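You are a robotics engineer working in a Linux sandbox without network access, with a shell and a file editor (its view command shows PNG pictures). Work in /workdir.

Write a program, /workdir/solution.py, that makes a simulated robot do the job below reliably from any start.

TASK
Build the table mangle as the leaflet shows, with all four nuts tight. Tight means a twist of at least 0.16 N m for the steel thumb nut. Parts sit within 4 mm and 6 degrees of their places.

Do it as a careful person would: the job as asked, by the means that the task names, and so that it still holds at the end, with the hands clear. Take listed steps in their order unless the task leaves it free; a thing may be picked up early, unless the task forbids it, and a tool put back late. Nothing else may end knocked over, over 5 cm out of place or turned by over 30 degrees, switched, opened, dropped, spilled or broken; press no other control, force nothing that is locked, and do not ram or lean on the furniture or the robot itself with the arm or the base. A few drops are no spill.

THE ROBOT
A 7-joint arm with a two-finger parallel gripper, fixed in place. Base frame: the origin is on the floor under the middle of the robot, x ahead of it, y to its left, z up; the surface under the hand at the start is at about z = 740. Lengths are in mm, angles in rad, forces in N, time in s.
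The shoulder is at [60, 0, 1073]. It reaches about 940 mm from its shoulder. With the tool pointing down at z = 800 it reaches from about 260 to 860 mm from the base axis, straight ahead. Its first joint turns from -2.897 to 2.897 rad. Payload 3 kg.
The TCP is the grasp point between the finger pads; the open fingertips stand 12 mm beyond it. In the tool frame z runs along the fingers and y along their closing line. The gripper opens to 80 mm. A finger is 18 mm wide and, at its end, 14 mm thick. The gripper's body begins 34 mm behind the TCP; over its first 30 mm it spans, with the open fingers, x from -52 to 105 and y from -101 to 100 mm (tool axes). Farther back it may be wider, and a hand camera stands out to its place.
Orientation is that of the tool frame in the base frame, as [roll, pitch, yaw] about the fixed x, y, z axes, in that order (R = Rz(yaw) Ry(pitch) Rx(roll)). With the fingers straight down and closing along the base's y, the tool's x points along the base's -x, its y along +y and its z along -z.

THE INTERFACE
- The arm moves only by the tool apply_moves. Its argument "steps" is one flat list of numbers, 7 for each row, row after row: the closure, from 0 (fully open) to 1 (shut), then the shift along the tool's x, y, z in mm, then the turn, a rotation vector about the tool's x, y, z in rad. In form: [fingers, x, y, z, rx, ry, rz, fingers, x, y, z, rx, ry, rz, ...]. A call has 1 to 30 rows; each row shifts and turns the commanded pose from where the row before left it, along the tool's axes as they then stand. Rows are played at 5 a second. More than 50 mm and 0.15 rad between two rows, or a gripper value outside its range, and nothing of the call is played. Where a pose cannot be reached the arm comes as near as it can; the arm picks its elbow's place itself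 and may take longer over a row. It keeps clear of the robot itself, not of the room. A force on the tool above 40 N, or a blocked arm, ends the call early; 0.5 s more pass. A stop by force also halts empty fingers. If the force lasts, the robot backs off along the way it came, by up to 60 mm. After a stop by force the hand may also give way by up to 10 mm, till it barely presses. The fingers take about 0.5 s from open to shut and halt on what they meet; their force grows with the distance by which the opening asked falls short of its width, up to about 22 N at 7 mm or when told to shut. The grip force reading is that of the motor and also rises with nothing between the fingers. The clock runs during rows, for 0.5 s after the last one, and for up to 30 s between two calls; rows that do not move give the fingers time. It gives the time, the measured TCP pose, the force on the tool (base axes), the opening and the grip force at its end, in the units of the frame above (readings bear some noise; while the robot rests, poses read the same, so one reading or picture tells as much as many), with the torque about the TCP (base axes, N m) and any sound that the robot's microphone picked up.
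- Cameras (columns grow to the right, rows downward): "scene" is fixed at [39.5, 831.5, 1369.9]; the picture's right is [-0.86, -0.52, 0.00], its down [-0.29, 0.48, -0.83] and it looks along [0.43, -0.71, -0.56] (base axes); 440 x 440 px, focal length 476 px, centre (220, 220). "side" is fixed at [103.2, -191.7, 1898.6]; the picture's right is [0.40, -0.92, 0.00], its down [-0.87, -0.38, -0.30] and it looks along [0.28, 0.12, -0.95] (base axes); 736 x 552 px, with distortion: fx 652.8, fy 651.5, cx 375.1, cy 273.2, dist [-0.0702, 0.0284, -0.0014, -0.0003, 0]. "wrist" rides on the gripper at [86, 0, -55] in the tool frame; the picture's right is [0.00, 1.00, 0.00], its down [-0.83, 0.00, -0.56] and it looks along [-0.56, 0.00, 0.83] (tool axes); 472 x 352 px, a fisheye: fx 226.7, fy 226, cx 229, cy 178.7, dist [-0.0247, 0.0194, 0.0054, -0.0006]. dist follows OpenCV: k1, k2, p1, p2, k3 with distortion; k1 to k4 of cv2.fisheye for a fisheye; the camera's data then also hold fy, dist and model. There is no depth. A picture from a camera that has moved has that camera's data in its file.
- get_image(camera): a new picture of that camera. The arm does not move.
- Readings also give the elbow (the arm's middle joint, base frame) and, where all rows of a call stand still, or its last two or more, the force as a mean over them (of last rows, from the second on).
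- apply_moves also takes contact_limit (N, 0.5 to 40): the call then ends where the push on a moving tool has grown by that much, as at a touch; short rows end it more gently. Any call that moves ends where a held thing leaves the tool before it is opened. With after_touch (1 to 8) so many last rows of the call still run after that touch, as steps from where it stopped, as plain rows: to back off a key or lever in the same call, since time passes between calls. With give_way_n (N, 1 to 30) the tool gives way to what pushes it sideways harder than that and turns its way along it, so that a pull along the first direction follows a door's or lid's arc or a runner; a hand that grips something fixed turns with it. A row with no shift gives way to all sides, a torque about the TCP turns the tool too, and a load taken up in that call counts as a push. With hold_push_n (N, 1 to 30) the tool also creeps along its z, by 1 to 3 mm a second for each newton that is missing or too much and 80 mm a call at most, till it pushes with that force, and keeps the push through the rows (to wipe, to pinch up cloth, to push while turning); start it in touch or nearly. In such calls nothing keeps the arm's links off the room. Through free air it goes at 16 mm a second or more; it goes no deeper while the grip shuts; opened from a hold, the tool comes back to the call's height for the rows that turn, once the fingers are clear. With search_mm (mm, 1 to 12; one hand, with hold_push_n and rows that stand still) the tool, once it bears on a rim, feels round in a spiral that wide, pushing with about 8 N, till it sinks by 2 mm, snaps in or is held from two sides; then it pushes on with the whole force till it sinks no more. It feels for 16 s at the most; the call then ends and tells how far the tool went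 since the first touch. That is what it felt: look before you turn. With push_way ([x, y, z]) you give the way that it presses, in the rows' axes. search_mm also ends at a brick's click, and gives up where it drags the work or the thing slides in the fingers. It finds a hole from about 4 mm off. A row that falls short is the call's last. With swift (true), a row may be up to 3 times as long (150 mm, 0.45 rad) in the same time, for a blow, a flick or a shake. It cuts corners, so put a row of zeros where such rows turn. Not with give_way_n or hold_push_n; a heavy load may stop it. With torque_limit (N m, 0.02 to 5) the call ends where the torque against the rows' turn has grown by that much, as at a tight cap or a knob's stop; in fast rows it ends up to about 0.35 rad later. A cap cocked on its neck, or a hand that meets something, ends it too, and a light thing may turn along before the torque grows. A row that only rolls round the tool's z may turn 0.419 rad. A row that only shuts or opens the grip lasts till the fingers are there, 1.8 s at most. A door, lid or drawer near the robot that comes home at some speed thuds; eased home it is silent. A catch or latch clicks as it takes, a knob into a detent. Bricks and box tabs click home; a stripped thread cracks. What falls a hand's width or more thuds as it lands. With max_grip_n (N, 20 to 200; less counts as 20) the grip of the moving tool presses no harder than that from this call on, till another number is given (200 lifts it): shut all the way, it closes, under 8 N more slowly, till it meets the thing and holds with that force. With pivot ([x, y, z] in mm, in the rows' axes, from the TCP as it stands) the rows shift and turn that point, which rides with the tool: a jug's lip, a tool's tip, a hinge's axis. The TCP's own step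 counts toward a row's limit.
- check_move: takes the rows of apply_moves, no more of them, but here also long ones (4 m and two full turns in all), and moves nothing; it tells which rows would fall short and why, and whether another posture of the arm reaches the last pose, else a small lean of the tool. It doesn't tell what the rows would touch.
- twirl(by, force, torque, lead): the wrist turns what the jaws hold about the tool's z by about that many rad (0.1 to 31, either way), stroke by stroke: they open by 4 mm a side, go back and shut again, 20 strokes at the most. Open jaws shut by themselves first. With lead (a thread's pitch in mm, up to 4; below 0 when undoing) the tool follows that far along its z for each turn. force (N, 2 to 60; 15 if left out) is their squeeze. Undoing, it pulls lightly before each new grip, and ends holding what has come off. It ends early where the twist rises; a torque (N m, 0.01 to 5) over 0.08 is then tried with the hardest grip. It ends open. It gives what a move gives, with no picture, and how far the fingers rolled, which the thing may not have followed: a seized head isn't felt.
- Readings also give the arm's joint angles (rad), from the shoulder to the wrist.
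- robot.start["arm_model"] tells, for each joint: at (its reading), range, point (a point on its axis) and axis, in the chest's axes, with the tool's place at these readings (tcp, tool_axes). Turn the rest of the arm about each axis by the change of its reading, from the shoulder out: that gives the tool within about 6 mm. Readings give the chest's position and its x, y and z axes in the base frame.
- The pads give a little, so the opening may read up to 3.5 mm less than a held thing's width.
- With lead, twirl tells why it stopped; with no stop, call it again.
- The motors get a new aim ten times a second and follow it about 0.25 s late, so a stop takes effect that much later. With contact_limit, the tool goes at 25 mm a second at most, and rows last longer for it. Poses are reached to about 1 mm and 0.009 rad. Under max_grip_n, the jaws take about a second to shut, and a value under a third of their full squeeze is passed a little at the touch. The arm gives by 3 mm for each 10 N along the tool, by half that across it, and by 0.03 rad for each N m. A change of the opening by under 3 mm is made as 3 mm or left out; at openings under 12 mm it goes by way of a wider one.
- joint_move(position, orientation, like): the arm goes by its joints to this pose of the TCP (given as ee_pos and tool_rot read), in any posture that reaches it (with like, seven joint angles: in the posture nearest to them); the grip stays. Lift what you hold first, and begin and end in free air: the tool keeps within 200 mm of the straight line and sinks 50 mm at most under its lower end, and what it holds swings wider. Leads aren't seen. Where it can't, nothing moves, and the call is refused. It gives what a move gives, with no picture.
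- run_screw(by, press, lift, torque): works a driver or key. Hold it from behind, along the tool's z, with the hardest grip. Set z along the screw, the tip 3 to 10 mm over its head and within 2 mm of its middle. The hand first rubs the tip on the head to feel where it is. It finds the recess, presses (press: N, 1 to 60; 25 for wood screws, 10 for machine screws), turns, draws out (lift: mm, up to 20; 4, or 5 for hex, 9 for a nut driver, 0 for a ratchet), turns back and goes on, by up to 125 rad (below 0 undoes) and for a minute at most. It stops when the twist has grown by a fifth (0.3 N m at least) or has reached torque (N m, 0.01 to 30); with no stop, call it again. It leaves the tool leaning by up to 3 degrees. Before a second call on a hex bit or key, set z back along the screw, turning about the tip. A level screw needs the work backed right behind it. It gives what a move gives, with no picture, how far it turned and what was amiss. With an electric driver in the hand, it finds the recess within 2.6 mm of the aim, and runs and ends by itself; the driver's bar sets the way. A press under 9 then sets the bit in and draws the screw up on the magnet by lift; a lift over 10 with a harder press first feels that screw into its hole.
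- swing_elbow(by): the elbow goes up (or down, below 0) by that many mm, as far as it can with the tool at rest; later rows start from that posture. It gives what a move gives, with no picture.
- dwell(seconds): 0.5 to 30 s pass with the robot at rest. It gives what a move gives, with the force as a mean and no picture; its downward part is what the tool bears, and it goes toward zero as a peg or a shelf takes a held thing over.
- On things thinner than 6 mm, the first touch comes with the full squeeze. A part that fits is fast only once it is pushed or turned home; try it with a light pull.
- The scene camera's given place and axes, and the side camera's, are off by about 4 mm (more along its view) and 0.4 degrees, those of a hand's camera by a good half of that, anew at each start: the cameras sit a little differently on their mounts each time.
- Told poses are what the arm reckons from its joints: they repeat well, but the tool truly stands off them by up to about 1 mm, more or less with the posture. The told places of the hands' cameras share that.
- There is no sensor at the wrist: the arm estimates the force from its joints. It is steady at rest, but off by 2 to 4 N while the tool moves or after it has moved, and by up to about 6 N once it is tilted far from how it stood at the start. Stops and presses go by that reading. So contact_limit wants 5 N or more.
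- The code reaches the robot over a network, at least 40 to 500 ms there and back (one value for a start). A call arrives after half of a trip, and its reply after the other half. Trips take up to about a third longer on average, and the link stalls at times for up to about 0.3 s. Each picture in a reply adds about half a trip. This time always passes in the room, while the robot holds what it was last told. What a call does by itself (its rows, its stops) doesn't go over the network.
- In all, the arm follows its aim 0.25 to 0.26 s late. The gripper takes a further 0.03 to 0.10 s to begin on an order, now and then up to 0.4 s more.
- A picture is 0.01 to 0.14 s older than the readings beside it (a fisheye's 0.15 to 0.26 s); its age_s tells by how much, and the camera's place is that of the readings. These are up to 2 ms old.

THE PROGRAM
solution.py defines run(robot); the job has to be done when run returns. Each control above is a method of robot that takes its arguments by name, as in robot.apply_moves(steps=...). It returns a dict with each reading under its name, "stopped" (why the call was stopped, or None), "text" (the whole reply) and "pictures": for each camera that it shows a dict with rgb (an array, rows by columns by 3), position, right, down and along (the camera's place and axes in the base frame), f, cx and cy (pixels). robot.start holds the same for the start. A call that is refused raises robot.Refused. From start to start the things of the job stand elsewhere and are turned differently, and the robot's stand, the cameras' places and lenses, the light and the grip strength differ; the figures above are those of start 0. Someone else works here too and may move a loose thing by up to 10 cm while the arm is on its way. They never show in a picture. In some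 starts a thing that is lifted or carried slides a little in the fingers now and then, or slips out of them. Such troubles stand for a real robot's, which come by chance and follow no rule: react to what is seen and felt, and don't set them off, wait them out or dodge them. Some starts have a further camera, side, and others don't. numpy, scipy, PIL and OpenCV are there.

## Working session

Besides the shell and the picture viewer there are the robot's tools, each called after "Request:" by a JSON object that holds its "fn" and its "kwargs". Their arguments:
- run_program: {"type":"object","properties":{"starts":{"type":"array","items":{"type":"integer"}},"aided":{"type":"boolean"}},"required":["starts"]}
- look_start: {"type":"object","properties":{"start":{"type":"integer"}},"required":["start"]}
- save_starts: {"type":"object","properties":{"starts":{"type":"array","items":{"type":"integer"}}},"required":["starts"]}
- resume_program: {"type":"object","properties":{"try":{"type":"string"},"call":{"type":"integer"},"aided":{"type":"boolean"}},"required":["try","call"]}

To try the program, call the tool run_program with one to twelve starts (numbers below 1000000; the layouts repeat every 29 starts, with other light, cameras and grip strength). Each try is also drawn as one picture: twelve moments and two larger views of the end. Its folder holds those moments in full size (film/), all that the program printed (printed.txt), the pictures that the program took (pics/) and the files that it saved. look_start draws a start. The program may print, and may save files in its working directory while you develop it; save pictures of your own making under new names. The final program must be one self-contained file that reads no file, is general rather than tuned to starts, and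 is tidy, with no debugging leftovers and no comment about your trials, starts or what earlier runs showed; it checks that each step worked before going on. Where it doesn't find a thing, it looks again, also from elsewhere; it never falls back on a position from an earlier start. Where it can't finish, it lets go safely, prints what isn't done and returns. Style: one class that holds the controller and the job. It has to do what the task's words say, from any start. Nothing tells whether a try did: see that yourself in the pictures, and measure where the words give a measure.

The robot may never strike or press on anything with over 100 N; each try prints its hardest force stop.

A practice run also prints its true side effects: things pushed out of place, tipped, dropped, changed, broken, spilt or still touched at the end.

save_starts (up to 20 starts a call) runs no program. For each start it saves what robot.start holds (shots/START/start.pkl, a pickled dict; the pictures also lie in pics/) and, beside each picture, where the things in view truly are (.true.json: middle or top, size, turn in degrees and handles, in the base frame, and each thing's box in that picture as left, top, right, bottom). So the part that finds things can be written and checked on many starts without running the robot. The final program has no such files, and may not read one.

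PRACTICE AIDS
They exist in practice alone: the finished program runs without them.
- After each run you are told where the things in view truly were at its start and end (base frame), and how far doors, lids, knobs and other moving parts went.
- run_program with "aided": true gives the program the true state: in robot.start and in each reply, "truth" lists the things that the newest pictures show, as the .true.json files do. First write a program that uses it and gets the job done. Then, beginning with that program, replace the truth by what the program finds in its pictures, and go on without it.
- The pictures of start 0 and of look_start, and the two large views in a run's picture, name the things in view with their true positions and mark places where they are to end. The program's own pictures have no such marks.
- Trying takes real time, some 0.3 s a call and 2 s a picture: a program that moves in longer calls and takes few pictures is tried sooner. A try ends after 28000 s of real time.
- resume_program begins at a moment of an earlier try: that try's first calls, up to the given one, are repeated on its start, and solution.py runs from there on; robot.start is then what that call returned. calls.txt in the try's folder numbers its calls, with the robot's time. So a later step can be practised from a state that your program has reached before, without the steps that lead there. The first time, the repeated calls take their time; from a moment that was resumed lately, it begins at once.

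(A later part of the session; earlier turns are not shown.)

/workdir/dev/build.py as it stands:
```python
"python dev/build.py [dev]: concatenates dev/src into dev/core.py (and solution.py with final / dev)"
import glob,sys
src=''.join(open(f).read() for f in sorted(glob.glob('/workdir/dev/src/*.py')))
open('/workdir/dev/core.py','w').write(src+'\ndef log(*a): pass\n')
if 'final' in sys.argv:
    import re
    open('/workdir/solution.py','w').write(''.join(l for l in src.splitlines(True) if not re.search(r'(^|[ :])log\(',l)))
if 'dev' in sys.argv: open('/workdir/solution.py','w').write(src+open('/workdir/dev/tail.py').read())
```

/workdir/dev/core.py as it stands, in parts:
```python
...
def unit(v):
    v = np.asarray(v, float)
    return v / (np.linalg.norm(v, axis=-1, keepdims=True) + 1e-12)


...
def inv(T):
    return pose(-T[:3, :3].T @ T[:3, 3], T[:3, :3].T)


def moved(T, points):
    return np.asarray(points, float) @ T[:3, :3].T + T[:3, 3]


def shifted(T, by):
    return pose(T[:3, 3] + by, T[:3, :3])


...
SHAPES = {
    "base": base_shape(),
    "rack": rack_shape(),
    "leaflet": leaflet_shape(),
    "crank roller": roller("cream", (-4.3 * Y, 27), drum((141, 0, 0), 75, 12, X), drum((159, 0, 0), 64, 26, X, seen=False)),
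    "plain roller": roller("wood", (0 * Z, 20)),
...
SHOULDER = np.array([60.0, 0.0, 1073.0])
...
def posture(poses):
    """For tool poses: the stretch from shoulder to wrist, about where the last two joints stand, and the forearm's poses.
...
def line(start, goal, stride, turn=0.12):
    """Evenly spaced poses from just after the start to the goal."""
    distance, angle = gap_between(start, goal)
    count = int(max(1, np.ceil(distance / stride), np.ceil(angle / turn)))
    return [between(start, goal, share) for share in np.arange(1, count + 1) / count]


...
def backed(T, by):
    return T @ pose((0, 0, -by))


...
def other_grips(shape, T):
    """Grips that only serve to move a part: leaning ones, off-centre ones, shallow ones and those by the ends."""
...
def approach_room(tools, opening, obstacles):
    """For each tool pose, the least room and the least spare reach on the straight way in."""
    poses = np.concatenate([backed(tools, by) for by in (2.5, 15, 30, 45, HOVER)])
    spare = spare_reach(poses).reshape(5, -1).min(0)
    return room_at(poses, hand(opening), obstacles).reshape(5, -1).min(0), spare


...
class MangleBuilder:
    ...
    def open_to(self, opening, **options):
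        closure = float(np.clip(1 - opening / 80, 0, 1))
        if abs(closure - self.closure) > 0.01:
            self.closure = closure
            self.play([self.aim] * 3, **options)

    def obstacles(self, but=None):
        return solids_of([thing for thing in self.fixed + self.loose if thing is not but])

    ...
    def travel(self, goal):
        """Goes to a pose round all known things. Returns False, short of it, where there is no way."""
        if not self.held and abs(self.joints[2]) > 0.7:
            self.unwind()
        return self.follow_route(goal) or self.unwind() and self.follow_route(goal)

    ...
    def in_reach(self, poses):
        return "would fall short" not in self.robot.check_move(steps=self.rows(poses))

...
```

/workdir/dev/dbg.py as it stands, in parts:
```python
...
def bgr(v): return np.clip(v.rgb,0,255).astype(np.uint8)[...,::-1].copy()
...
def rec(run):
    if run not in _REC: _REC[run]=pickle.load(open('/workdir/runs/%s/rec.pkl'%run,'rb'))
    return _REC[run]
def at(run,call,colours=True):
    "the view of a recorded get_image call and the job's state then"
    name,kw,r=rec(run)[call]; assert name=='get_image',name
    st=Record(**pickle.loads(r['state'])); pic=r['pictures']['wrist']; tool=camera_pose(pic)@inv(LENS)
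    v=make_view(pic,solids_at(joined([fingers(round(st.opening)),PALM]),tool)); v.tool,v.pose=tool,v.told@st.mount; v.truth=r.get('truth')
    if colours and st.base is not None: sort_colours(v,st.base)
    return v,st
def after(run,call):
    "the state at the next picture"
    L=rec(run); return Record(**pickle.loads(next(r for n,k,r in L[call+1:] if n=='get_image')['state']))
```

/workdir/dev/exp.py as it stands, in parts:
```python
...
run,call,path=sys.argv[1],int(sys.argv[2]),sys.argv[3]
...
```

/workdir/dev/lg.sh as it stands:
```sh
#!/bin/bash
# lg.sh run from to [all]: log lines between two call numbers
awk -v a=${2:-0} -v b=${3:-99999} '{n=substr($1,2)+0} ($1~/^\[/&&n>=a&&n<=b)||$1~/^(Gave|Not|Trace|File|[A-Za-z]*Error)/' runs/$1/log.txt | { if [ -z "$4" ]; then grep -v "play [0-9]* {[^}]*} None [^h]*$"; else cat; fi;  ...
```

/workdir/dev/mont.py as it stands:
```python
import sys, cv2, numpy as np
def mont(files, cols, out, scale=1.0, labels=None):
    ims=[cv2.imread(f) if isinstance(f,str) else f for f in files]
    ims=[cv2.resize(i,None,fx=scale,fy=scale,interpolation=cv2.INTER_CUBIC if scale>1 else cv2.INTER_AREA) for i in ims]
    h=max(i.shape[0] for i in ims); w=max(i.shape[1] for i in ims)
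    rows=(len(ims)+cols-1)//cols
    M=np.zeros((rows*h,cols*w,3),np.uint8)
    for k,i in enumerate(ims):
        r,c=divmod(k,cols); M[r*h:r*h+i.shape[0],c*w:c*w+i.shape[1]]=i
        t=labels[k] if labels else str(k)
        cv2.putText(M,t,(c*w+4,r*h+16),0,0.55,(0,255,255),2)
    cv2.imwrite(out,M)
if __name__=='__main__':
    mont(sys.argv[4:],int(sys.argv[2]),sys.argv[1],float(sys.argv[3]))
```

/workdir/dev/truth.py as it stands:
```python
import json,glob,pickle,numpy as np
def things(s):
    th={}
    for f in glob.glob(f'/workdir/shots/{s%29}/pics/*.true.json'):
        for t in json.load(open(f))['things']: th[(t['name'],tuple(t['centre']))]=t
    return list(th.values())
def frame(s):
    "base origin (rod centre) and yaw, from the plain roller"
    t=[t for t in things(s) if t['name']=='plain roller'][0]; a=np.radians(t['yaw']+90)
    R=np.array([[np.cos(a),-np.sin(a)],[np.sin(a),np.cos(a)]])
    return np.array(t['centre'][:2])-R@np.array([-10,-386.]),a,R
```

View /tmp/a.png

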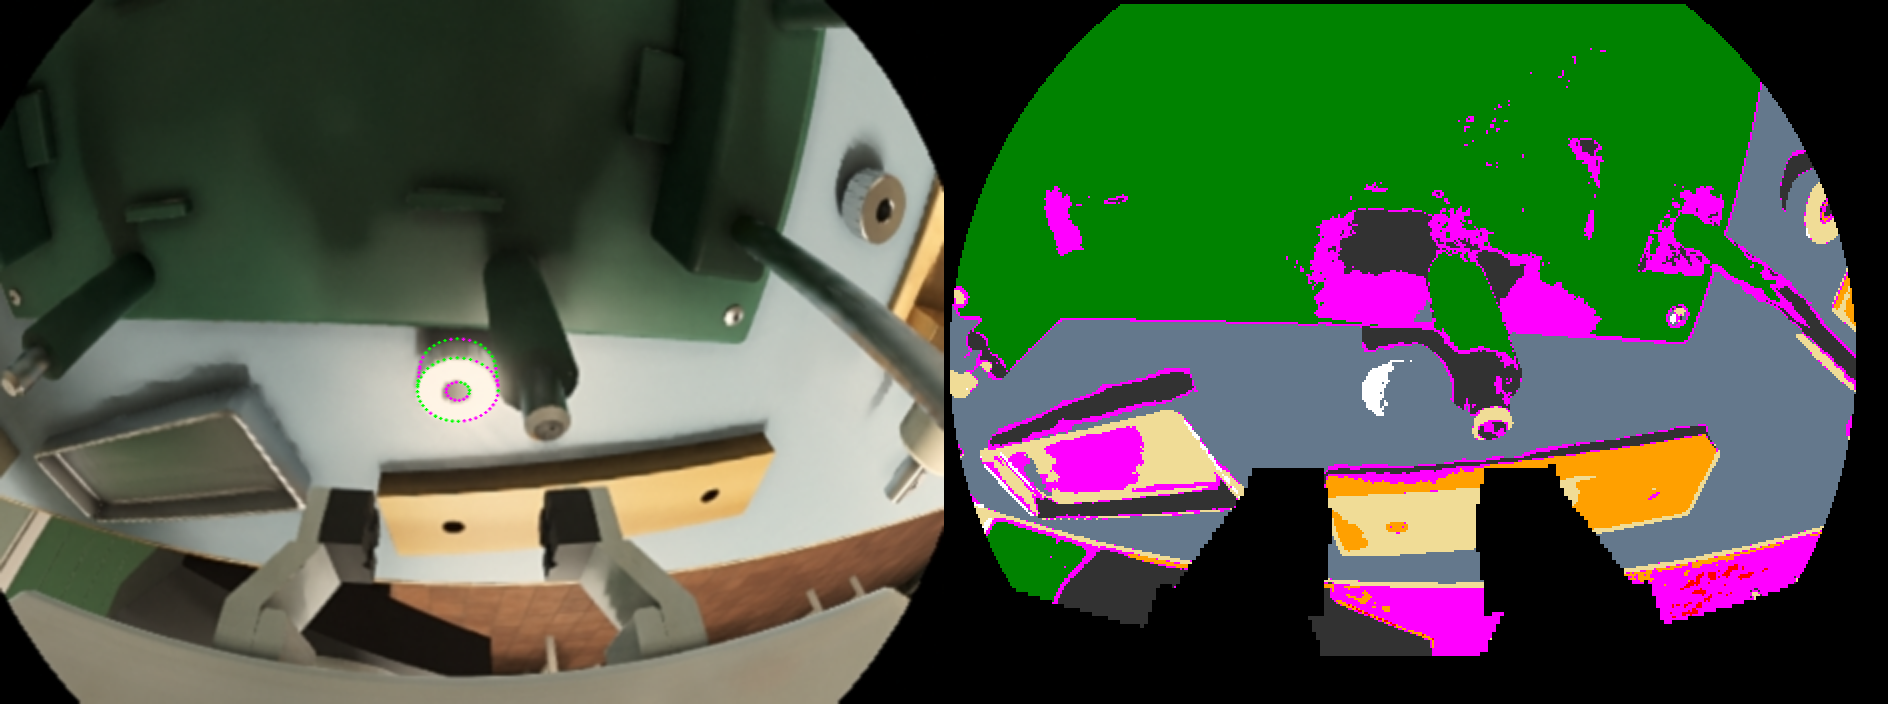

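```bash
cd /workdir; for r in runs/*; do s=${r##*start}; if [ $((s%29)) = 10 ] && [ -f $r/log.txt ]; then echo $r; grep -E "TAKE thumb nut \[ *-(7|8|9)[0-9]\.[0-9]* +-4|found thumb nut.*\[8" $r/log.txt | head -5 | cut -c1-140; fi; done; grep -h "gone" runs/03*/log.txt runs/02[89]*/log.txt | cut -c1-80 | head -50; cat dev/t42.py
```

```text
runs/016_start213
runs/022_start300
[54] found thumb nut 1.06 False [859.2 274.6 748. ] [0. 0. 1.]
[111] found thumb nut 1.10 False [841.2 410.6 748.1] [0. 0. 1.]
[111] found thumb nut 1.05 False [822.8 364.9 748.1] [0. 0. 1.]
runs/031_start416
runs/033_start445
[54] found thumb nut 1.21 False [823.4 365.6 747.8] [0. 0. 1.]
[54] found thumb nut 1.21 False [841.9 411.1 747.8] [0. 0. 1.]
[54] found thumb nut 1.03 False [859.7 275.5 748. ] [0. 0. 1.]
[677] found thumb nut 1.19 False [841.9 411.7 748. ] [0. 0. 1.]
[684] found thumb nut 1.20 False [842.  411.9 748. ] [0. 0. 1.]
[207] gone cream bearing [-0.7] [1.]
[311] gone red buffer [-0.9] [1.]
[80] gone black bearing [-0.9] [1.]
[487] gone red buffer [-0.4] [1.]
[59] gone pressure pad [-0.9] [1.]
[62] gone thumb nut [-0.9] [0.8]
[85] gone black bearing [-0.9] [1.]
[195] gone red buffer [-0.4] [0.8]
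[306] gone pressure pad [-0.9] [1.9]
[306] gone pressure pad [-0.9] [2.]
[7] gone thumb nut [-1.] [1.]
from dbg import *
run=sys.argv[1]; L=rec(run)
for i in range(int(sys.argv[2]),int(sys.argv[3])+1):
    n,k,r=L[i]
    if n=='check_move': print(i,len(k['steps'])//7,r['text'][:200].replace('\n',' | '))
    elif n!='get_image':
        T=pose(r['ee_pos'],Rotation.from_euler('xyz',r['tool_rot']).as_matrix())
        print(i,n[:5],r['ee_pos'],r['tool_rot'],np.array(r['joint angles']),'est %.0f %.2f'%(posture(T).stretch[0],posture(T).roll[0]),(r['stopped'] or '')[:40],*[str(v)[:120] for kk,v in r.items() if kk.startswith('out of')])
```

```bash
cd /workdir; dev/lg.sh 033_start463 249 1016 | cut -c1-150 | grep -v "hold\|slid\|base 0\|hover\|twirl\|seat 0.[678]\|CLEAR\|let go" | head -70; dev/lg.sh 033_start463 255 266 a
```

```text
[265] play 10 L12 row 7: the force on the tool passed its limit at 40 N [343.2 -500.4 831.3] [0. -0.7 10.3] 23.8 [0.4, 2.3, -1.0]
[265] setback in install
[265] SETBACK row 7: the force on the tool passed its limit at 40 N 
[269] LAY black bearing [130. -180. 11.9] [0. 0. 1.]
[275] TAKE black bearing [130. -180. 11.9] w 24.0 38 lean 0 cost 0.5
[300] STEP 2 drip pan clock 469.3
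[306] gone pressure pad [-0.9] [1.9]
[306] gone pressure pad [-0.9] [2.]
[306] found crank roller 1.15 False [701.1 -293. 767.9] [0.1 -0. 1. ]
[306] found pressure pad 1.28 False [884.2 -207. 747. ] [0. 0. 1.]
[306] found pressure pad 1.15 False [812. -291.8 746.9] [0. 0. 1.]
[314] found red buffer 0.84 False [660.9 -115.5 748.8] [0. 0. 1.]
[389] unwound [0.1 -0.2 0. 2.3 0. 1. 0. ] [-0. -0.3 -0.4] None
[431] found drip pan 1.01 False [420.4 -181.1 749. ] [0. 0. 1.]
[431] TAKE drip pan [-170.2 169.5 8.9] w 60.0 74 lean 0 cost 0.3
[452] play 22 L10 row 20: TOUCH [420.6 -423. 773.3] [0.1 -1.5 5. ] 59.7 [0.4, 2.4, 0.6]
[453] laid pan [0. -1.3 4.2] 4.434187040030679 [1. 0.1]
[460] laid pan [0.5 -1. 1.4] 1.4865411261063173 [-0.7 0.2]
[466] STEP 3 crank roller clock 775.3
[466] TAKE crank roller [107.3 289.2 27.8] w 40.0 54 lean 4 cost 0.1
[488] laid at 0.0 [-0.2 0.2 1.3]
[494] STEP 4 cream bearing clock 827.5
[494] TAKE cream bearing [89. 202.2 20.2] w 24.0 38 lean 0 cost 2.8
[517] STEP 5 cream bearing clock 869.3
[517] TAKE cream bearing [130.3 84.4 20.1] w 24.0 38 lean 15 cost 2.1
[531] LAY cream bearing [150. 80. 19.9] [0. 0. 1.]
[535] TAKE cream bearing [150. 80. 19.9] w 24.0 38 lean 0 cost 0.4
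[559] STEP 6 plain roller clock 933.9
[559] TAKE plain roller [-9.4 -386.6 43.9] w 40.0 54 lean 0 cost 0.1
[578] laid at 0.0 [0.2 -0.6 1.6]
[584] STEP 7 pressure pad clock 979.0
[584] TAKE pressure pad [175.7 479.6 6.8] w 24.0 38 lean 15 cost 7.1
[597] LAY pressure pad [110. 460. 6.9] [0. 0. 1.]
[601] TAKE pressure pad [110. 460. 6.9] w 24.0 38 lean 0 cost 1.6
[622] STEP 8 pressure pad clock 1039.6
[622] TAKE pressure pad [184.7 368.6 6.8] w 24.0 38 lean 15 cost 3.8
[635] LAY pressure pad [150. 360. 6.9] [0. 0. 1.]
[640] TAKE pressure pad [150. 360. 6.9] w 24.0 38 lean 0 cost 0.4
[663] STEP 9 red buffer clock 1102.5
[663] TAKE red buffer [-46.8 386.1 8.7] w 19.6 34 lean 0 cost 0.0
[686] STEP 10 red buffer clock 1140.3
[686] TAKE red buffer [-208.4 292.4 8.7] w 19.6 34 lean 0 cost 0.0
[709] STEP 11 red buffer clock 1176.5
[709] TAKE red buffer [-59.7 312.4 8.5] w 19.6 34 lean 0 cost 0.0
[731] STEP 12 red buffer clock 1213.8
[731] TAKE red buffer [-63. 256.2 8.7] w 19.6 34 lean 0 cost 0.1
[753] STEP 13 brass bridge clock 1250.9
[753] TAKE brass bridge [-137.5 367.4 4.9] w 24.0 38 lean 0 cost 0.2
[779] STEP 14 brass bridge clock 1288.8
[779] TAKE brass bridge [-64.3 191.5 4.7] w 76.0 80 lean 0 cost 5.5
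[791] LAY brass bridge [-50. 200. 4.9] [0. 0. 1.]
[795] TAKE brass bridge [-50. 200. 4.9] w 24.0 38 lean 0 cost 1.1
[819] STEP 15 thumb nut clock 1355.1
[819] TAKE thumb nut [-211. -340.3 7.6] w 25.7 40 lean 0 cost 0.0
[839] nut height 0.8419482673776884
[844] STEP 16 thumb nut clock 1534.2
[844] TAKE thumb nut [-70. -200. 7.9] w 25.7 40 lean 0 cost 0.6
[865] nut height 2.634197761147675
[870] STEP 17 thumb nut clock 1727.8
[870] TAKE thumb nut [81.1 -493.9 7.8] w 25.7 40 lean 15 cost 4.8
[885] LAY thumb nut [90. -400. 7.9] [0. 0. 1.]
[889] TAKE thumb nut [90. -400. 7.9] w 25.7 40 lean 0 cost 1.0
[909] nut height 1.127689802860118
[914] STEP 18 thumb nut clock 1932.1
[914] TAKE thumb nut [117.6 -4.4 8.1] w 25.7 40 lean 15 cost 3.1
[927] LAY thumb nut [150. -20. 7.9] [0. 0. 1.]
[932] TAKE thumb nut [150. -20. 7.9] w 25.7 40 lean 0 cost 0.0
[950] nut height 1.3866500735224463
[955] STEP 19 feed board clock 2141.2
[985] TAKE feed board [-154.2 -79.2 6.7] w 48.0 62 lean 0 cost 7.0
[255] play 3 {'max_grip_n': 200} None [717. -58.7 758.3] [0.7 0.5 0. ] 23.8 [0.6, 2.2, 0.7]
[256] play 5 {} None [716.3 -58.3 788.6] [-0. 0.9 0.3] 23.8 [-0.1, 1.3, -0.3]
[258] play 30 {} None [342.1 -497.3 942.4] [-1.1 2.2 1.3] 23.8 [-0.5, 1.7, -0.3]
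[259] hold 0.86 n86 [-0. -0.2 -0.7] [0. -1.7 -0.1]
[259] slid 0.86 n86 [-0. -0.2 -0.7] [0. -1.8 -0.1]
[259] base 0.76 n202 [-0.2 -0.3 0. ]
[260] play 4 {} None [342.7 -499.2 926. ] [-0.5 0.5 0.6] 23.8 [0.2, 1.9, 0.0]
[261] play 2 {} None [343.4 -498.7 925.9] [0.2 1. 0.5] 23.8 [0.5, 1.0, -0.1]
[262] play 2 {} None [343.2 -500.3 925.7] [0. -0.6 0.3] 23.8 [0.5, 1.1, -0.8]
[263] play 11 L8 None [343.1 -499.8 916.9] [-0.1 -0.1 0.5] 23.8 [-1.0, 1.7, -0.3]
[263] let go at 23.547735274589172
[264] play 30 L12 None [343.2 -500.2 844.3] [0. -0.5 1.3] 23.8 [0.1, 1.9, -1.1]
[265] play 10 L12 row 7: the force on the tool passed its limit at 40 N [343.2 -500.4 831.3] [0. -0.7 10.3] 23.8 [0.4, 2.3, -1.0]
[265] setback in install
[265] SETBACK row 7: the force on the tool passed its limit at 40 N 
[266] play 17 {} None [343.3 -499.2 942.1] [0.1 1.2 0.8] 23.8 [-0.2, 2.3, -1.4]
```

```bash
cd /workdir; cat dev/src/b_models.py; grep -h "passed its limit" runs/03*/log.txt runs/02[5-9]*/log.txt | grep play | cut -c1-200; grep -l "passed its limit" runs/03*/log.txt runs/02[5-9]*/log.txt
```

```text
# ---------------------------------------------------------------- the kit and the hand
# A part's frame has its origin in the middle, x along its length and z up as it is built in. The base's frame has
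# its origin on the table amid the four rods, with the pegs on the -x side and the crank on the -y side.

ROD_X, ROD_Y, ROD_TOP = 26.0, 110.0, 165.0
ROD_LEDGE = 147.0  # where the thread ends and the rod grows thicker
PEG_X, PEG_Y, PEG_TOP = -55.0, 60.0, 75.0
PLATE = 12.0
SIDES = (1, -1)
RACK_HEIGHT = 44.0
NUT_PITCH, THREAD_LENGTH = 1.25, 9.5
NUT_TORQUES = (0.3, 0.3, 0.3, 0.26, 0.23)  # N m; less is asked for where the fingers slip before they get there
FINGERTIP = 12.4
LENS = pose((85.6, 0, -55.1), rot(Y * -34.25 * DEG) @ rot(Z * 90 * DEG))  # the hand's camera in the tool's frame
ROD_ROOM = 84.0  # the rods pass beside the palm till their tips are this far behind the TCP
LEAFLET, LEAFLET_LEAN = (297.0, 423.0), rot(Y * -61.6 * DEG)


def rests(*ways):
    """The poses in which a part may lie on the table, from their turns and heights."""
    return [pose((0, 0, TABLE + height), rot(np.multiply(turn, DEG))) for turn, height in ways]


def part(form, colour, half, solids, holes, lies, grip, either_way_up=True, lookalikes=()):
    """A part of the kit. `body` outlines its coloured bulk; `grip` is where the TCP holds it for building.

    `lookalikes` are the turns about its length that leave its outline as it is, but not the part."""
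    body = (RIMS[:, ::-1] if form == "roller" else CORNERS) * half
    if form == "collar":
        body = RIMS * solids[0].half + solids[0].centre
    elif form == "pan":  # its flanks and rim only mirror the table
        body = CORNERS[CORNERS[:, 2] > 0] * np.subtract(half, (2.5, 2.5, 0))
    return make_shape(solids, holes, 2.0 if form == "collar" else 3.0, form=form, colour=colour, half=np.array(half, float),
                      body=body, rests=rests(*lies), grip=np.array(grip, float), either_way_up=either_way_up,
                      lookalikes=[pose(R=rot(X * turn * DEG)) for turn in lookalikes])


def bar(colour, height, notch, grip):
    top = height / 2
    steps = [((-38, 38), top)]
    lies, lookalikes = [(0 * Z, top), (90 * X, 12)], ()
    if notch:
        steps = [((-6.5, 6.5), top - notch)]
        steps += [(side * np.array(span), z) for side in SIDES for span, z in (((6.5, 8.5), top - 2), ((8.5, 38), top))]
        lies, lookalikes = lies + [(90 * Y, 38)], (90, 180, 270) if top == 12 else (180,)
    solids = [box(span, (-12, 12), (-top, z)) for span, z in steps]
    holes = [(x, 0, -top, top, 9.2) for x in (-ROD_X, ROD_X)]
    return part("bar", colour, (38, 12, top), solids, holes, lies, Z * (grip - top), not notch, lookalikes)


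def collar(colour, diameter, height, hub, bore, grip):
    radius, top = diameter / 2, height / 2
    solids = [drum((0, 0, hub / 2), diameter, height - hub)] + [drum((0, 0, hub / 2 - top), 16.3, hub)] * (hub > 0)
    return part("collar", colour, (radius, radius, top), solids, [(0, 0, -top, top, bore)],
                [(0 * Z, top), (90 * X, radius)], Z * (grip - top), not hub, [180] * (hub > 0))


def board():
    holes = [(x, 0, -7, 7, 8.4) for x in (-PEG_Y, PEG_Y)]
    return part("board", "wood", (90, 24, 7), [box((-90, 90), (-24, 24), (-7, 7))], holes, [(0 * Z, 7)], 11.4 * Z)


def pan():
    """Of the pan, only the rim shows clear edges."""
    solids = [box((-84, 84), (-29, 29), (-9, 3), seen=False)]
    for side in SIDES:
        solids.append(box((-80, 80), (side * 28.1, side * 30), (6.75, 8.65), fillet=0.95))
        solids.append(box((side * 82.1, side * 85), (-25, 25), (6.25, 9.15), fillet=1.45))
    return part("pan", "steel", (85, 30, 9), solids, [], [(0 * Z, 9)], 9.5 * Z, False)


def roller(colour, on_table, *crank):
    """Held a little off its middle, a roller shows one end to the hand's camera."""
    solids = [drum((0, 0, 0), 40.1, 185.8, X), drum((0, 0, 0), 34.4, 191.8, X), drum((0, 0, 0), 11.8, 255, X), *crank]
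    return part("roller", colour, (95, 20, 20), solids, [], [(0 * Z, RACK_HEIGHT), on_table], (12, 0, -2))


def base_shape():
    solids = [box((-74.6, 49.6), (-149.3, 149.3), (0, PLATE + 0.5), fillet=3)]
    for y in SIDES:
        solids.append(box((-40, 40), (y * ROD_Y - 12, y * ROD_Y + 12), (0, 40), fillet=2))
        solids += [drum((x * ROD_X, y * ROD_Y, (40 + ROD_TOP) / 2), 7.4, ROD_TOP - 40) for x in SIDES]
        solids += [drum((PEG_X, y * PEG_Y, 37), 16, 50), drum((PEG_X, y * PEG_Y, PEG_TOP - 7), 8, 14)]
        solids += [box((x * 34 - 2, x * 34 + 2), (y * 43 - 10, y * 43 + 10), (PLATE, PLATE + 6), seen=False) for x in SIDES]
        solids.append(box((-11.5, 11.5), (y * 87, y * 98), (PLATE, PLATE + 6), seen=False))
    return make_shape(solids, spacing=5.0, form="fixture", colour="green")


def rack_shape():
    """The rollers' rack, in the frame of the crank roller lying in it."""
    solids = [box((-55, 55), (-152, 36), (-RACK_HEIGHT, 6 - RACK_HEIGHT))]
    solids += [box((x * 39, x * 53), (y - 31, y + 31), (-RACK_HEIGHT, -3), seen=False) for x in SIDES for y in (0, -110)]
    return make_shape(solids, form="fixture", colour="wood")


def leaflet_shape():
    """The leaflet on its stand, from the middle of its foot."""
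    sheet = box((0, LEAFLET[0]), (-LEAFLET[1] / 2, LEAFLET[1] / 2), (-2, 0), turn=LEAFLET_LEAN)
    sheet.centre = LEAFLET_LEAN @ sheet.centre
    return make_shape([sheet, box((100, 190), (-200, 200), (0, 170), seen=False)], spacing=10.0, form="fixture", colour="paper")


SHAPES = {
    "base": base_shape(),
    "rack": rack_shape(),
    "leaflet": leaflet_shape(),
    "crank roller": roller("cream", (-4.3 * Y, 27), drum((141, 0, 0), 75, 12, X), drum((159, 0, 0), 64, 26, X, seen=False)),
    "plain roller": roller("wood", (0 * Z, 20)),
    "feed board": board(),
    "drip pan": pan(),
    "pressure pad": bar("blue", 14, 0, 14),
    "brass bridge": bar("yellow", 10, 0, 14),
    "red buffer": collar("red", 19.6, 17.6, 0, 8.2, 16),
    "cream bearing": bar("cream", 40, 13, 26),
    "black bearing": bar("black", 24, 12, 18),
    "thumb nut": collar("steel", 25.7, 16, 5, 7.4, 14),
}


def seats(kind, height, xs=(0,), ys=(0,), turn=0):
    return [Record(kind=kind, pose=pose((x, y, height), rot(Z * turn * DEG))) for y in ys for x in xs]


RODS, ENDS = (-ROD_X, ROD_X), (ROD_Y, -ROD_Y)
STEPS = [  # the leaflet's steps, with each part's place on the base
    *seats("black bearing", 52, ys=ENDS), *seats("drip pan", 21, turn=90), *seats("crank roller", 58, turn=-90),
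    *seats("cream bearing", 85, ys=ENDS), *seats("plain roller", 98, turn=90), *seats("pressure pad", 112, ys=ENDS),
    *seats("red buffer", 128, RODS, ENDS), *seats("brass bridge", 142, ys=ENDS), *seats("thumb nut", 155, RODS, ENDS),
    *seats("feed board", 69, xs=(PEG_X,), turn=90)]


@lru_cache(maxsize=None)
def fingers(opening):
    """The two fingers in the tool's frame."""
    solids = []
    for side in SIDES:
        inner = opening / 2
        solids.append(box((-9, 9), (side * inner, side * (inner + 14)), (-12, FINGERTIP)))
        solids.append(box((-10.5, 10.5), (side * (inner + 6.5), side * (inner + 18.5)), (-27, 5), turn=rot(X * side * 20 * DEG)))
        solids.append(box((-10.5, 10.5), (side * inner, side * (inner + 26)), (-34, -22)))
    return bundle(solids)


PALM = bundle([box((-17, 17), (-104, 100), (-60, -34)), box((-20, 20), (-104, 104), (-125, -60))])
WRIST = bundle([box((-54, -29), (-16, 16), (-78, -42)), box((-44, 44), (-90, 60), (-160, -95)), drum((0, 0, -220), 92, 120),
                box((72, 108), (-14, 14), (-82, -45)), box((20, 80), (-10, 10), (-100, -66))])


@lru_cache(maxsize=None)
def hand(opening):
    return joined([fingers(opening), PALM, WRIST])
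[474] play 3 {'max_grip_n': 20} stopped in row 1: the force on the tool passed its limit at 40 N (the readings are from after the stop); the commanded pose is now the measured one [561.5 129.5 757.2] 
[198] play 2 {} stopped in row 2: the force on the tool passed its limit at 47 N (the readings are from after the stop); the commanded pose is now the measured one [732.1 -55.9 806.1] [ 3.4  0.2 13.7]
[206] play 2 {} stopped in row 2: the force on the tool passed its limit at 48 N (the readings are from after the stop); the commanded pose is now the measured one [714.1 -77.8 805.7] [ 4.1 -3.1 13.4]
[214] play 2 {} stopped in row 2: the force on the tool passed its limit at 47 N (the readings are from after the stop); the commanded pose is now the measured one [740.5 -47.2 806.5] [ 3.6  1.1 13.9]
[222] play 2 {} stopped in row 2: the force on the tool passed its limit at 45 N (the readings are from after the stop); the commanded pose is now the measured one [704.8 -83.2 804. ] [ 3.4 -1.1 11.2]
[265] play 10 {'contact_limit': 12} stopped in row 7: the force on the tool passed its limit at 40 N (the readings are from after the stop); the commanded pose is now the measured one [ 343.2 -500.4  
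runs/033_start459/log.txt
runs/033_start463/log.txt
```

```bash
cd /workdir; cat > dev/t75.py <<'EOF'
from dbg import *
L=rec('033_start463'); last={}
B=after('033_start463',200).base
for i,(n,k,r) in enumerate(L[:320]):
    for t in r.get('truth') or []:
        if t['name'] in('crank roller','pressure pad'):
            p=moved(inv(B),np.array(t['centre'],float)); key=t['name']
            if all(np.linalg.norm(p-q)>3 for q in last.setdefault(key,[])): print(i,key,p.round(),t['yaw']); last[key].append(p)
print(L[265][2]['text'])
print(L[264][2]['joint angles'],L[265][2]['joint angles'])
v,st=at('033_start463',259); cv2.imwrite('/tmp/a.png',cv2.resize(bgr(v),None,fx=2,fy=2))
EOF
python dev/t75.py
```

```text
0 pressure pad [ 85. 498.   7.] -138.0
0 pressure pad [169. 404.   7.] -113.0
0 crank roller [  11. -276.   44.] -135.0
144 crank roller [  18. -276.   73.] -135.0
146 crank roller [ 17. 299.  85.] -58.0
148 crank roller [ 14. 300.  79.] -58.0
150 crank roller [ 15. 301.  67.] -58.0
151 crank roller [ 14. 300.  56.] -58.0
152 crank roller [ 14. 292.  29.] -61.0
175 crank roller [ -2. 360.  29.] -52.0
179 crank roller [ -5. 362.  29.] -53.0
180 crank roller [-10. 363.  28.] -56.0
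181 crank roller [-13. 364.  29.] -58.0
193 crank roller [-15. 377.  29.] -56.0
199 crank roller [-16. 380.  29.] -56.0
209 crank roller [-15. 386.  29.] -56.0
212 crank roller [-20. 389.  32.] -57.0
214 crank roller [-19. 391.  29.] -57.0
232 crank roller [ -7. 389.  29.] -57.0
237 pressure pad [113. 491.   7.] -140.0
237 crank roller [  7. 391.  28.] -62.0
241 crank roller [  2. 393.  30.] -65.0
258 pressure pad [175. 480.   7.] -129.0
258 pressure pad [184. 369.   7.] -147.0
258 crank roller [121. 306.  29.] 100.0
clock: 412.1
ee_pos: [343.0, -499.1, 831.5]
tool_rot: [-3.14, -0.037, 2.348]
wrist_force: [0.4, 2.3, -1.0]
wrist_torque: [-0.01, 0.05, 0.02]
gripper_width: 23.8
grasp_force: 21.2
joint angles: [-0.883, 0.469, -0.168, 2.101, 0.113, 0.614, -0.333]
elbow: [186.0, -174.9, 1318.0]
joints allow a turn about the tool's z of: [2.967, -4.014]
chest position: [-0.1, 0.1, 1073.0]
chest axes: [[1.0, 0.0, 0.0], [0.0, 1.0, 0.0], [0.0, 0.0, 1.0]]
stops so far: 5, the hardest at 48 N
stopped in row 7: the force on the tool passed its limit at 40 N (the readings are from after the stop); the commanded pose is now the measured one
[-0.88, 0.442, -0.171, 2.105, 0.105, 0.639, -0.328] [-0.883, 0.469, -0.168, 2.101, 0.113, 0.614, -0.333]
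```

```bash
cd /workdir; cat dev/exp.py; cat > dev/x_far.py <<'EOF'
def experiment(j):
    sh=SHAPES['thumb nut']; nut=[t for t in j.loose if t.kind=='thumb nut'][0]
    G=other_grips(sh,nut.pose); T=np.array([g.tool for g in G]); room,spare=approach_room(T,33,j.obstacles(nut))
    order=[i for i in np.argsort(-spare) if room[i]>2][:7]
    j.open_to(40)
    for i in order:
        t=T[i]; out=unit((t[:3,3]-SHOULDER)*(1,1,0))
        ok=j.travel(backed(t,60))
        res=[]
        for d in (-9,-6,-4,-2,0,2,4,6):
            g=shifted(t,out*d); res.append('%.1f:%d'%(posture(g).stretch[0],j.in_reach(line(j.aim,g,10))))
        print(ok,'lean %.0f roll %.2f'%(np.degrees(np.arccos(-t[2,2])),posture(t).roll[0]),np.round(j.joints,2),res)
EOF
python dev/exp.py 033_start445 670 dev/x_far.py
```

```text
"python dev/exp.py RUN CALL experiment.py : solution.py that goes on from the state at the first picture after CALL"
from dbg import *
import base64, zlib
run,call,path=sys.argv[1],int(sys.argv[2]),sys.argv[3]
L=rec(run); st=vars(after(run,call if len(sys.argv)<5 else int(sys.argv[4])-1))
if 'outline' not in st:
    full=max((pickle.loads(r['state']) for n,k,r in L[:120] if n=='get_image'),key=lambda s:len(s['loose']))
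    st['outline']=ConvexHull(np.concatenate([moved(t.pose,SHAPES[t.kind].hull) for t in full['fixed'][:1]+full['loose']])[:,:2]).equations
st['done']=sum(t.kind not in('base','leaflet','rack') for t in st['fixed'])
st['closure']=next(k['steps'][-7] for n,k,r in L[call::-1] if n=='apply_moves')
st.pop('opening'); st.pop('left',None)
blob=base64.b64encode(zlib.compress(pickle.dumps(st))).decode()
src=open('/workdir/dev/core.py').read()+open('/workdir/dev/tail.py').read().replace('try: rec.job.run()','try: restore(rec.job); experiment(rec.job)')
src+='''
def restore(j):
    import base64, zlib
    st=pickle.loads(zlib.decompress(base64.b64decode(%r)))
    j.left=list(STEPS[st.pop('done'):]); vars(j).update(st)
    j.read(j.robot.dwell(seconds=0.5)); j.aim=j.tool; j.look()
def truth(j,name):
    r=j.robot.get_image(camera='wrist')
    return [(moved(inv(j.base),t['centre']).round(1),t.get('tilt'),round(t['yaw']-heading(j.base)/DEG,1)) for t in r.get('truth',[]) if t['name']==name]
def go_on(j,n=99):
    for seat in list(j.left)[:n]:
        log('STEP', len(STEPS) - len(j.left), seat.kind, 'clock', j.reply['clock']); j.persist(j.build,seat)
    log('Done')
'''%blob+open(path).read()
open('/workdir/solution.py','w').write(src)
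```

Request:
{"fn": "resume_program", "kwargs": {"try": "033_start445", "call": 670, "aided": true}}

```text
start 445: the program ran to its end; ended at 1695 s after 2 calls; force stops 0; side effects: none; picture: runs/034_start445/film.png
truly, at the start (base frame, mm): black bearing middle [119.0, 514.0, 752.0], turned 152.0 degrees; black bearing middle [-151.0, 594.0, 752.0], turned 126.0 degrees; cream bearing middle [146.0, 326.0, 760.0], turned -18.0 degrees; cream bearing middle [-11.0, 483.0, 760.0], turned 47.0 degrees; pressure pad middle [223.0, 610.0, 747.0], turned -4.0 degrees; pressure pad middle [13.0, 672.0, 747.0], turned -97.0 degrees; brass bridge middle [8.0, 392.0, 745.0], turned 88.0 degrees; brass bridge middle [-141.0, 464.0, 745.0], turned 24.0 degrees; red buffer middle [181.0, 523.0, 749.0], turned -93.0 degrees; red buffer middle [-125.0, 274.0, 749.0], turned -173.0 degrees; red buffer middle [159.0, 250.0, 749.0], turned -103.0 degrees; red buffer middle [62.0, 283.0, 749.0], turned -163.0 degrees; crank roller middle [626.0, 506.0, 784.0], turned 0.0 degrees; plain roller middle [736.0, 484.0, 784.0], turned 0.0 degrees; drip pan middle [262.0, 324.0, 749.0], turned 101.0 degrees; feed board middle [439.0, 339.0, 747.0], turned -175.0 degrees
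truly, at the end (base frame, mm): black bearing middle [240.0, 495.0, 792.0], turned -180.0 degrees; black bearing middle [460.0, 493.0, 792.0], turned -1.0 degrees; cream bearing middle [461.0, 494.0, 825.0], turned 0.0 degrees; cream bearing middle [240.0, 494.0, 825.0], turned 0.0 degrees; pressure pad middle [461.0, 494.0, 852.0], turned 180.0 degrees; pressure pad middle [240.0, 493.0, 852.0], turned 180.0 degrees; brass bridge middle [460.0, 493.0, 882.0], turned 0.0 degrees; brass bridge middle [240.0, 493.0, 882.0], turned 0.0 degrees; red buffer middle [240.0, 519.0, 868.0], turned 22.0 degrees; red buffer middle [239.0, 468.0, 868.0], turned 157.0 degrees; red buffer middle [460.0, 468.0, 868.0], turned -101.0 degrees; red buffer middle [460.0, 521.0, 868.0], turned -174.0 degrees; crank roller middle [372.0, 494.0, 798.0], turned -90.0 degrees; plain roller middle [352.0, 494.0, 838.0], turned -90.0 degrees; drip pan middle [350.0, 495.0, 761.0], turned 0.0 degrees; feed board middle [439.0, 339.0, 747.0], turned -175.0 degrees
calls | 2 | real 2 cpu 2 | Traceback (most recent call last): | IndexError: list index out of range
```

```bash
cd /workdir; python - <<'EOF'
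import sys; sys.path.insert(0,'/workdir/dev')
from dbg import *
L=rec('033_start445'); print([(i,L[i][0]) for i in range(664,674)])
EOF
python dev/exp.py 033_start445 670 dev/x_far.py 666; grep -c experiment solution.py
```

```text
[(664, 'twirl'), (665, 'twirl'), (666, 'apply_moves'), (667, 'apply_moves'), (668, 'check_move'), (669, 'apply_moves'), (670, 'get_image'), (671, 'apply_moves'), (672, 'check_move'), (673, 'apply_moves')]
2
```

Request:
{"fn": "resume_program", "kwargs": {"try": "033_start445", "call": 670}}

```text
start 445: the program ran to its end; ended at 1731 s after 73 calls; force stops 0; side effects: none; picture: runs/035_start445/film.png
truly, at the start (base frame, mm): black bearing middle [119.0, 514.0, 752.0], turned 152.0 degrees; black bearing middle [-151.0, 594.0, 752.0], turned 126.0 degrees; cream bearing middle [146.0, 326.0, 760.0], turned -18.0 degrees; cream bearing middle [-11.0, 483.0, 760.0], turned 47.0 degrees; pressure pad middle [223.0, 610.0, 747.0], turned -4.0 degrees; pressure pad middle [13.0, 672.0, 747.0], turned -97.0 degrees; brass bridge middle [8.0, 392.0, 745.0], turned 88.0 degrees; brass bridge middle [-141.0, 464.0, 745.0], turned 24.0 degrees; red buffer middle [181.0, 523.0, 749.0], turned -93.0 degrees; red buffer middle [-125.0, 274.0, 749.0], turned -173.0 degrees; red buffer middle [159.0, 250.0, 749.0], turned -103.0 degrees; red buffer middle [62.0, 283.0, 749.0], turned -163.0 degrees; crank roller middle [626.0, 506.0, 784.0], turned 0.0 degrees; plain roller middle [736.0, 484.0, 784.0], turned 0.0 degrees; drip pan middle [262.0, 324.0, 749.0], turned 101.0 degrees; feed board middle [439.0, 339.0, 747.0], turned -175.0 degrees
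truly, at the end (base frame, mm): black bearing middle [240.0, 495.0, 792.0], turned -180.0 degrees; black bearing middle [460.0, 493.0, 792.0], turned -1.0 degrees; cream bearing middle [461.0, 494.0, 825.0], turned 0.0 degrees; cream bearing middle [240.0, 494.0, 825.0], turned 0.0 degrees; pressure pad middle [461.0, 494.0, 852.0], turned 180.0 degrees; pressure pad middle [240.0, 493.0, 852.0], turned 180.0 degrees; brass bridge middle [460.0, 493.0, 882.0], turned 0.0 degrees; brass bridge middle [240.0, 493.0, 882.0], turned 0.0 degrees; red buffer middle [240.0, 519.0, 868.0], turned 22.0 degrees; red buffer middle [239.0, 468.0, 868.0], turned 157.0 degrees; red buffer middle [460.0, 521.0, 868.0], turned -174.0 degrees; crank roller middle [372.0, 494.0, 798.0], turned -90.0 degrees; plain roller middle [352.0, 494.0, 838.0], turned -90.0 degrees; drip pan middle [350.0, 495.0, 761.0], turned 0.0 degrees; feed board middle [439.0, 339.0, 747.0], turned -175.0 degrees; steel thumb nut middle [460.0, 468.0, 896.0], turned -23.0 degrees
calls | 73 | real 24 cpu 2
```

```bash
cd /workdir; grep -v "play" runs/035_start445/log.txt | cut -c1-260; cat runs/035_start445/printed.txt | cut -c1-260 | head -20
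```

```text
True lean 46 roll -2.92 [ 0.5  1.2 -0.1  1.2 -0.8 -0.1 -2.3] ['705.1:1', '707.9:1', '709.8:1', '711.7:1', '713.6:1', '715.4:1', '717.3:1', '719.2:1']
True lean 46 roll -2.23 [ 0.7  1.2 -0.3  1.2 -0.7  0.1 -2. ] ['707.6:1', '710.3:1', '712.0:1', '713.8:1', '715.5:1', '717.2:1', '719.0:1', '720.9:1']
True lean 37 roll -3.02 [ 0.3  1.2  0.2  1.2 -0.7  0.2 -2.6] ['709.5:1', '712.4:1', '714.3:1', '716.2:1', '718.1:1', '720.1:1', '722.0:1', '723.9:0']
True lean 37 roll -3.29 [ 0.2  1.2  0.3  1.2 -0.7  0.2 -2.8] ['709.6:1', '712.5:1', '714.4:1', '716.3:1', '718.2:1', '720.1:1', '722.0:1', '723.9:0']
True lean 37 roll -2.76 [ 0.4  1.1  0.1  1.2 -0.7  0.2 -2.4] ['710.7:1', '713.5:1', '715.4:1', '717.3:1', '719.1:1', '721.0:1', '722.9:1', '724.9:0']
True lean 37 roll -2.54 [ 0.5  1.1 -0.1  1.1 -0.6  0.3 -2.3] ['712.9:1', '715.7:1', '717.5:1', '719.3:1', '721.2:1', '723.1:1', '725.0:0', '727.0:0']
True lean 37 roll -2.34 [ 0.6  1.2 -0.1  1.1 -0.6  0.4 -2.1] ['716.3:1', '718.9:1', '720.8:1', '722.7:1', '724.6:0', '726.6:0', '728.5:0', '730.4:0']
calls | 73 | real 24 cpu 2
```

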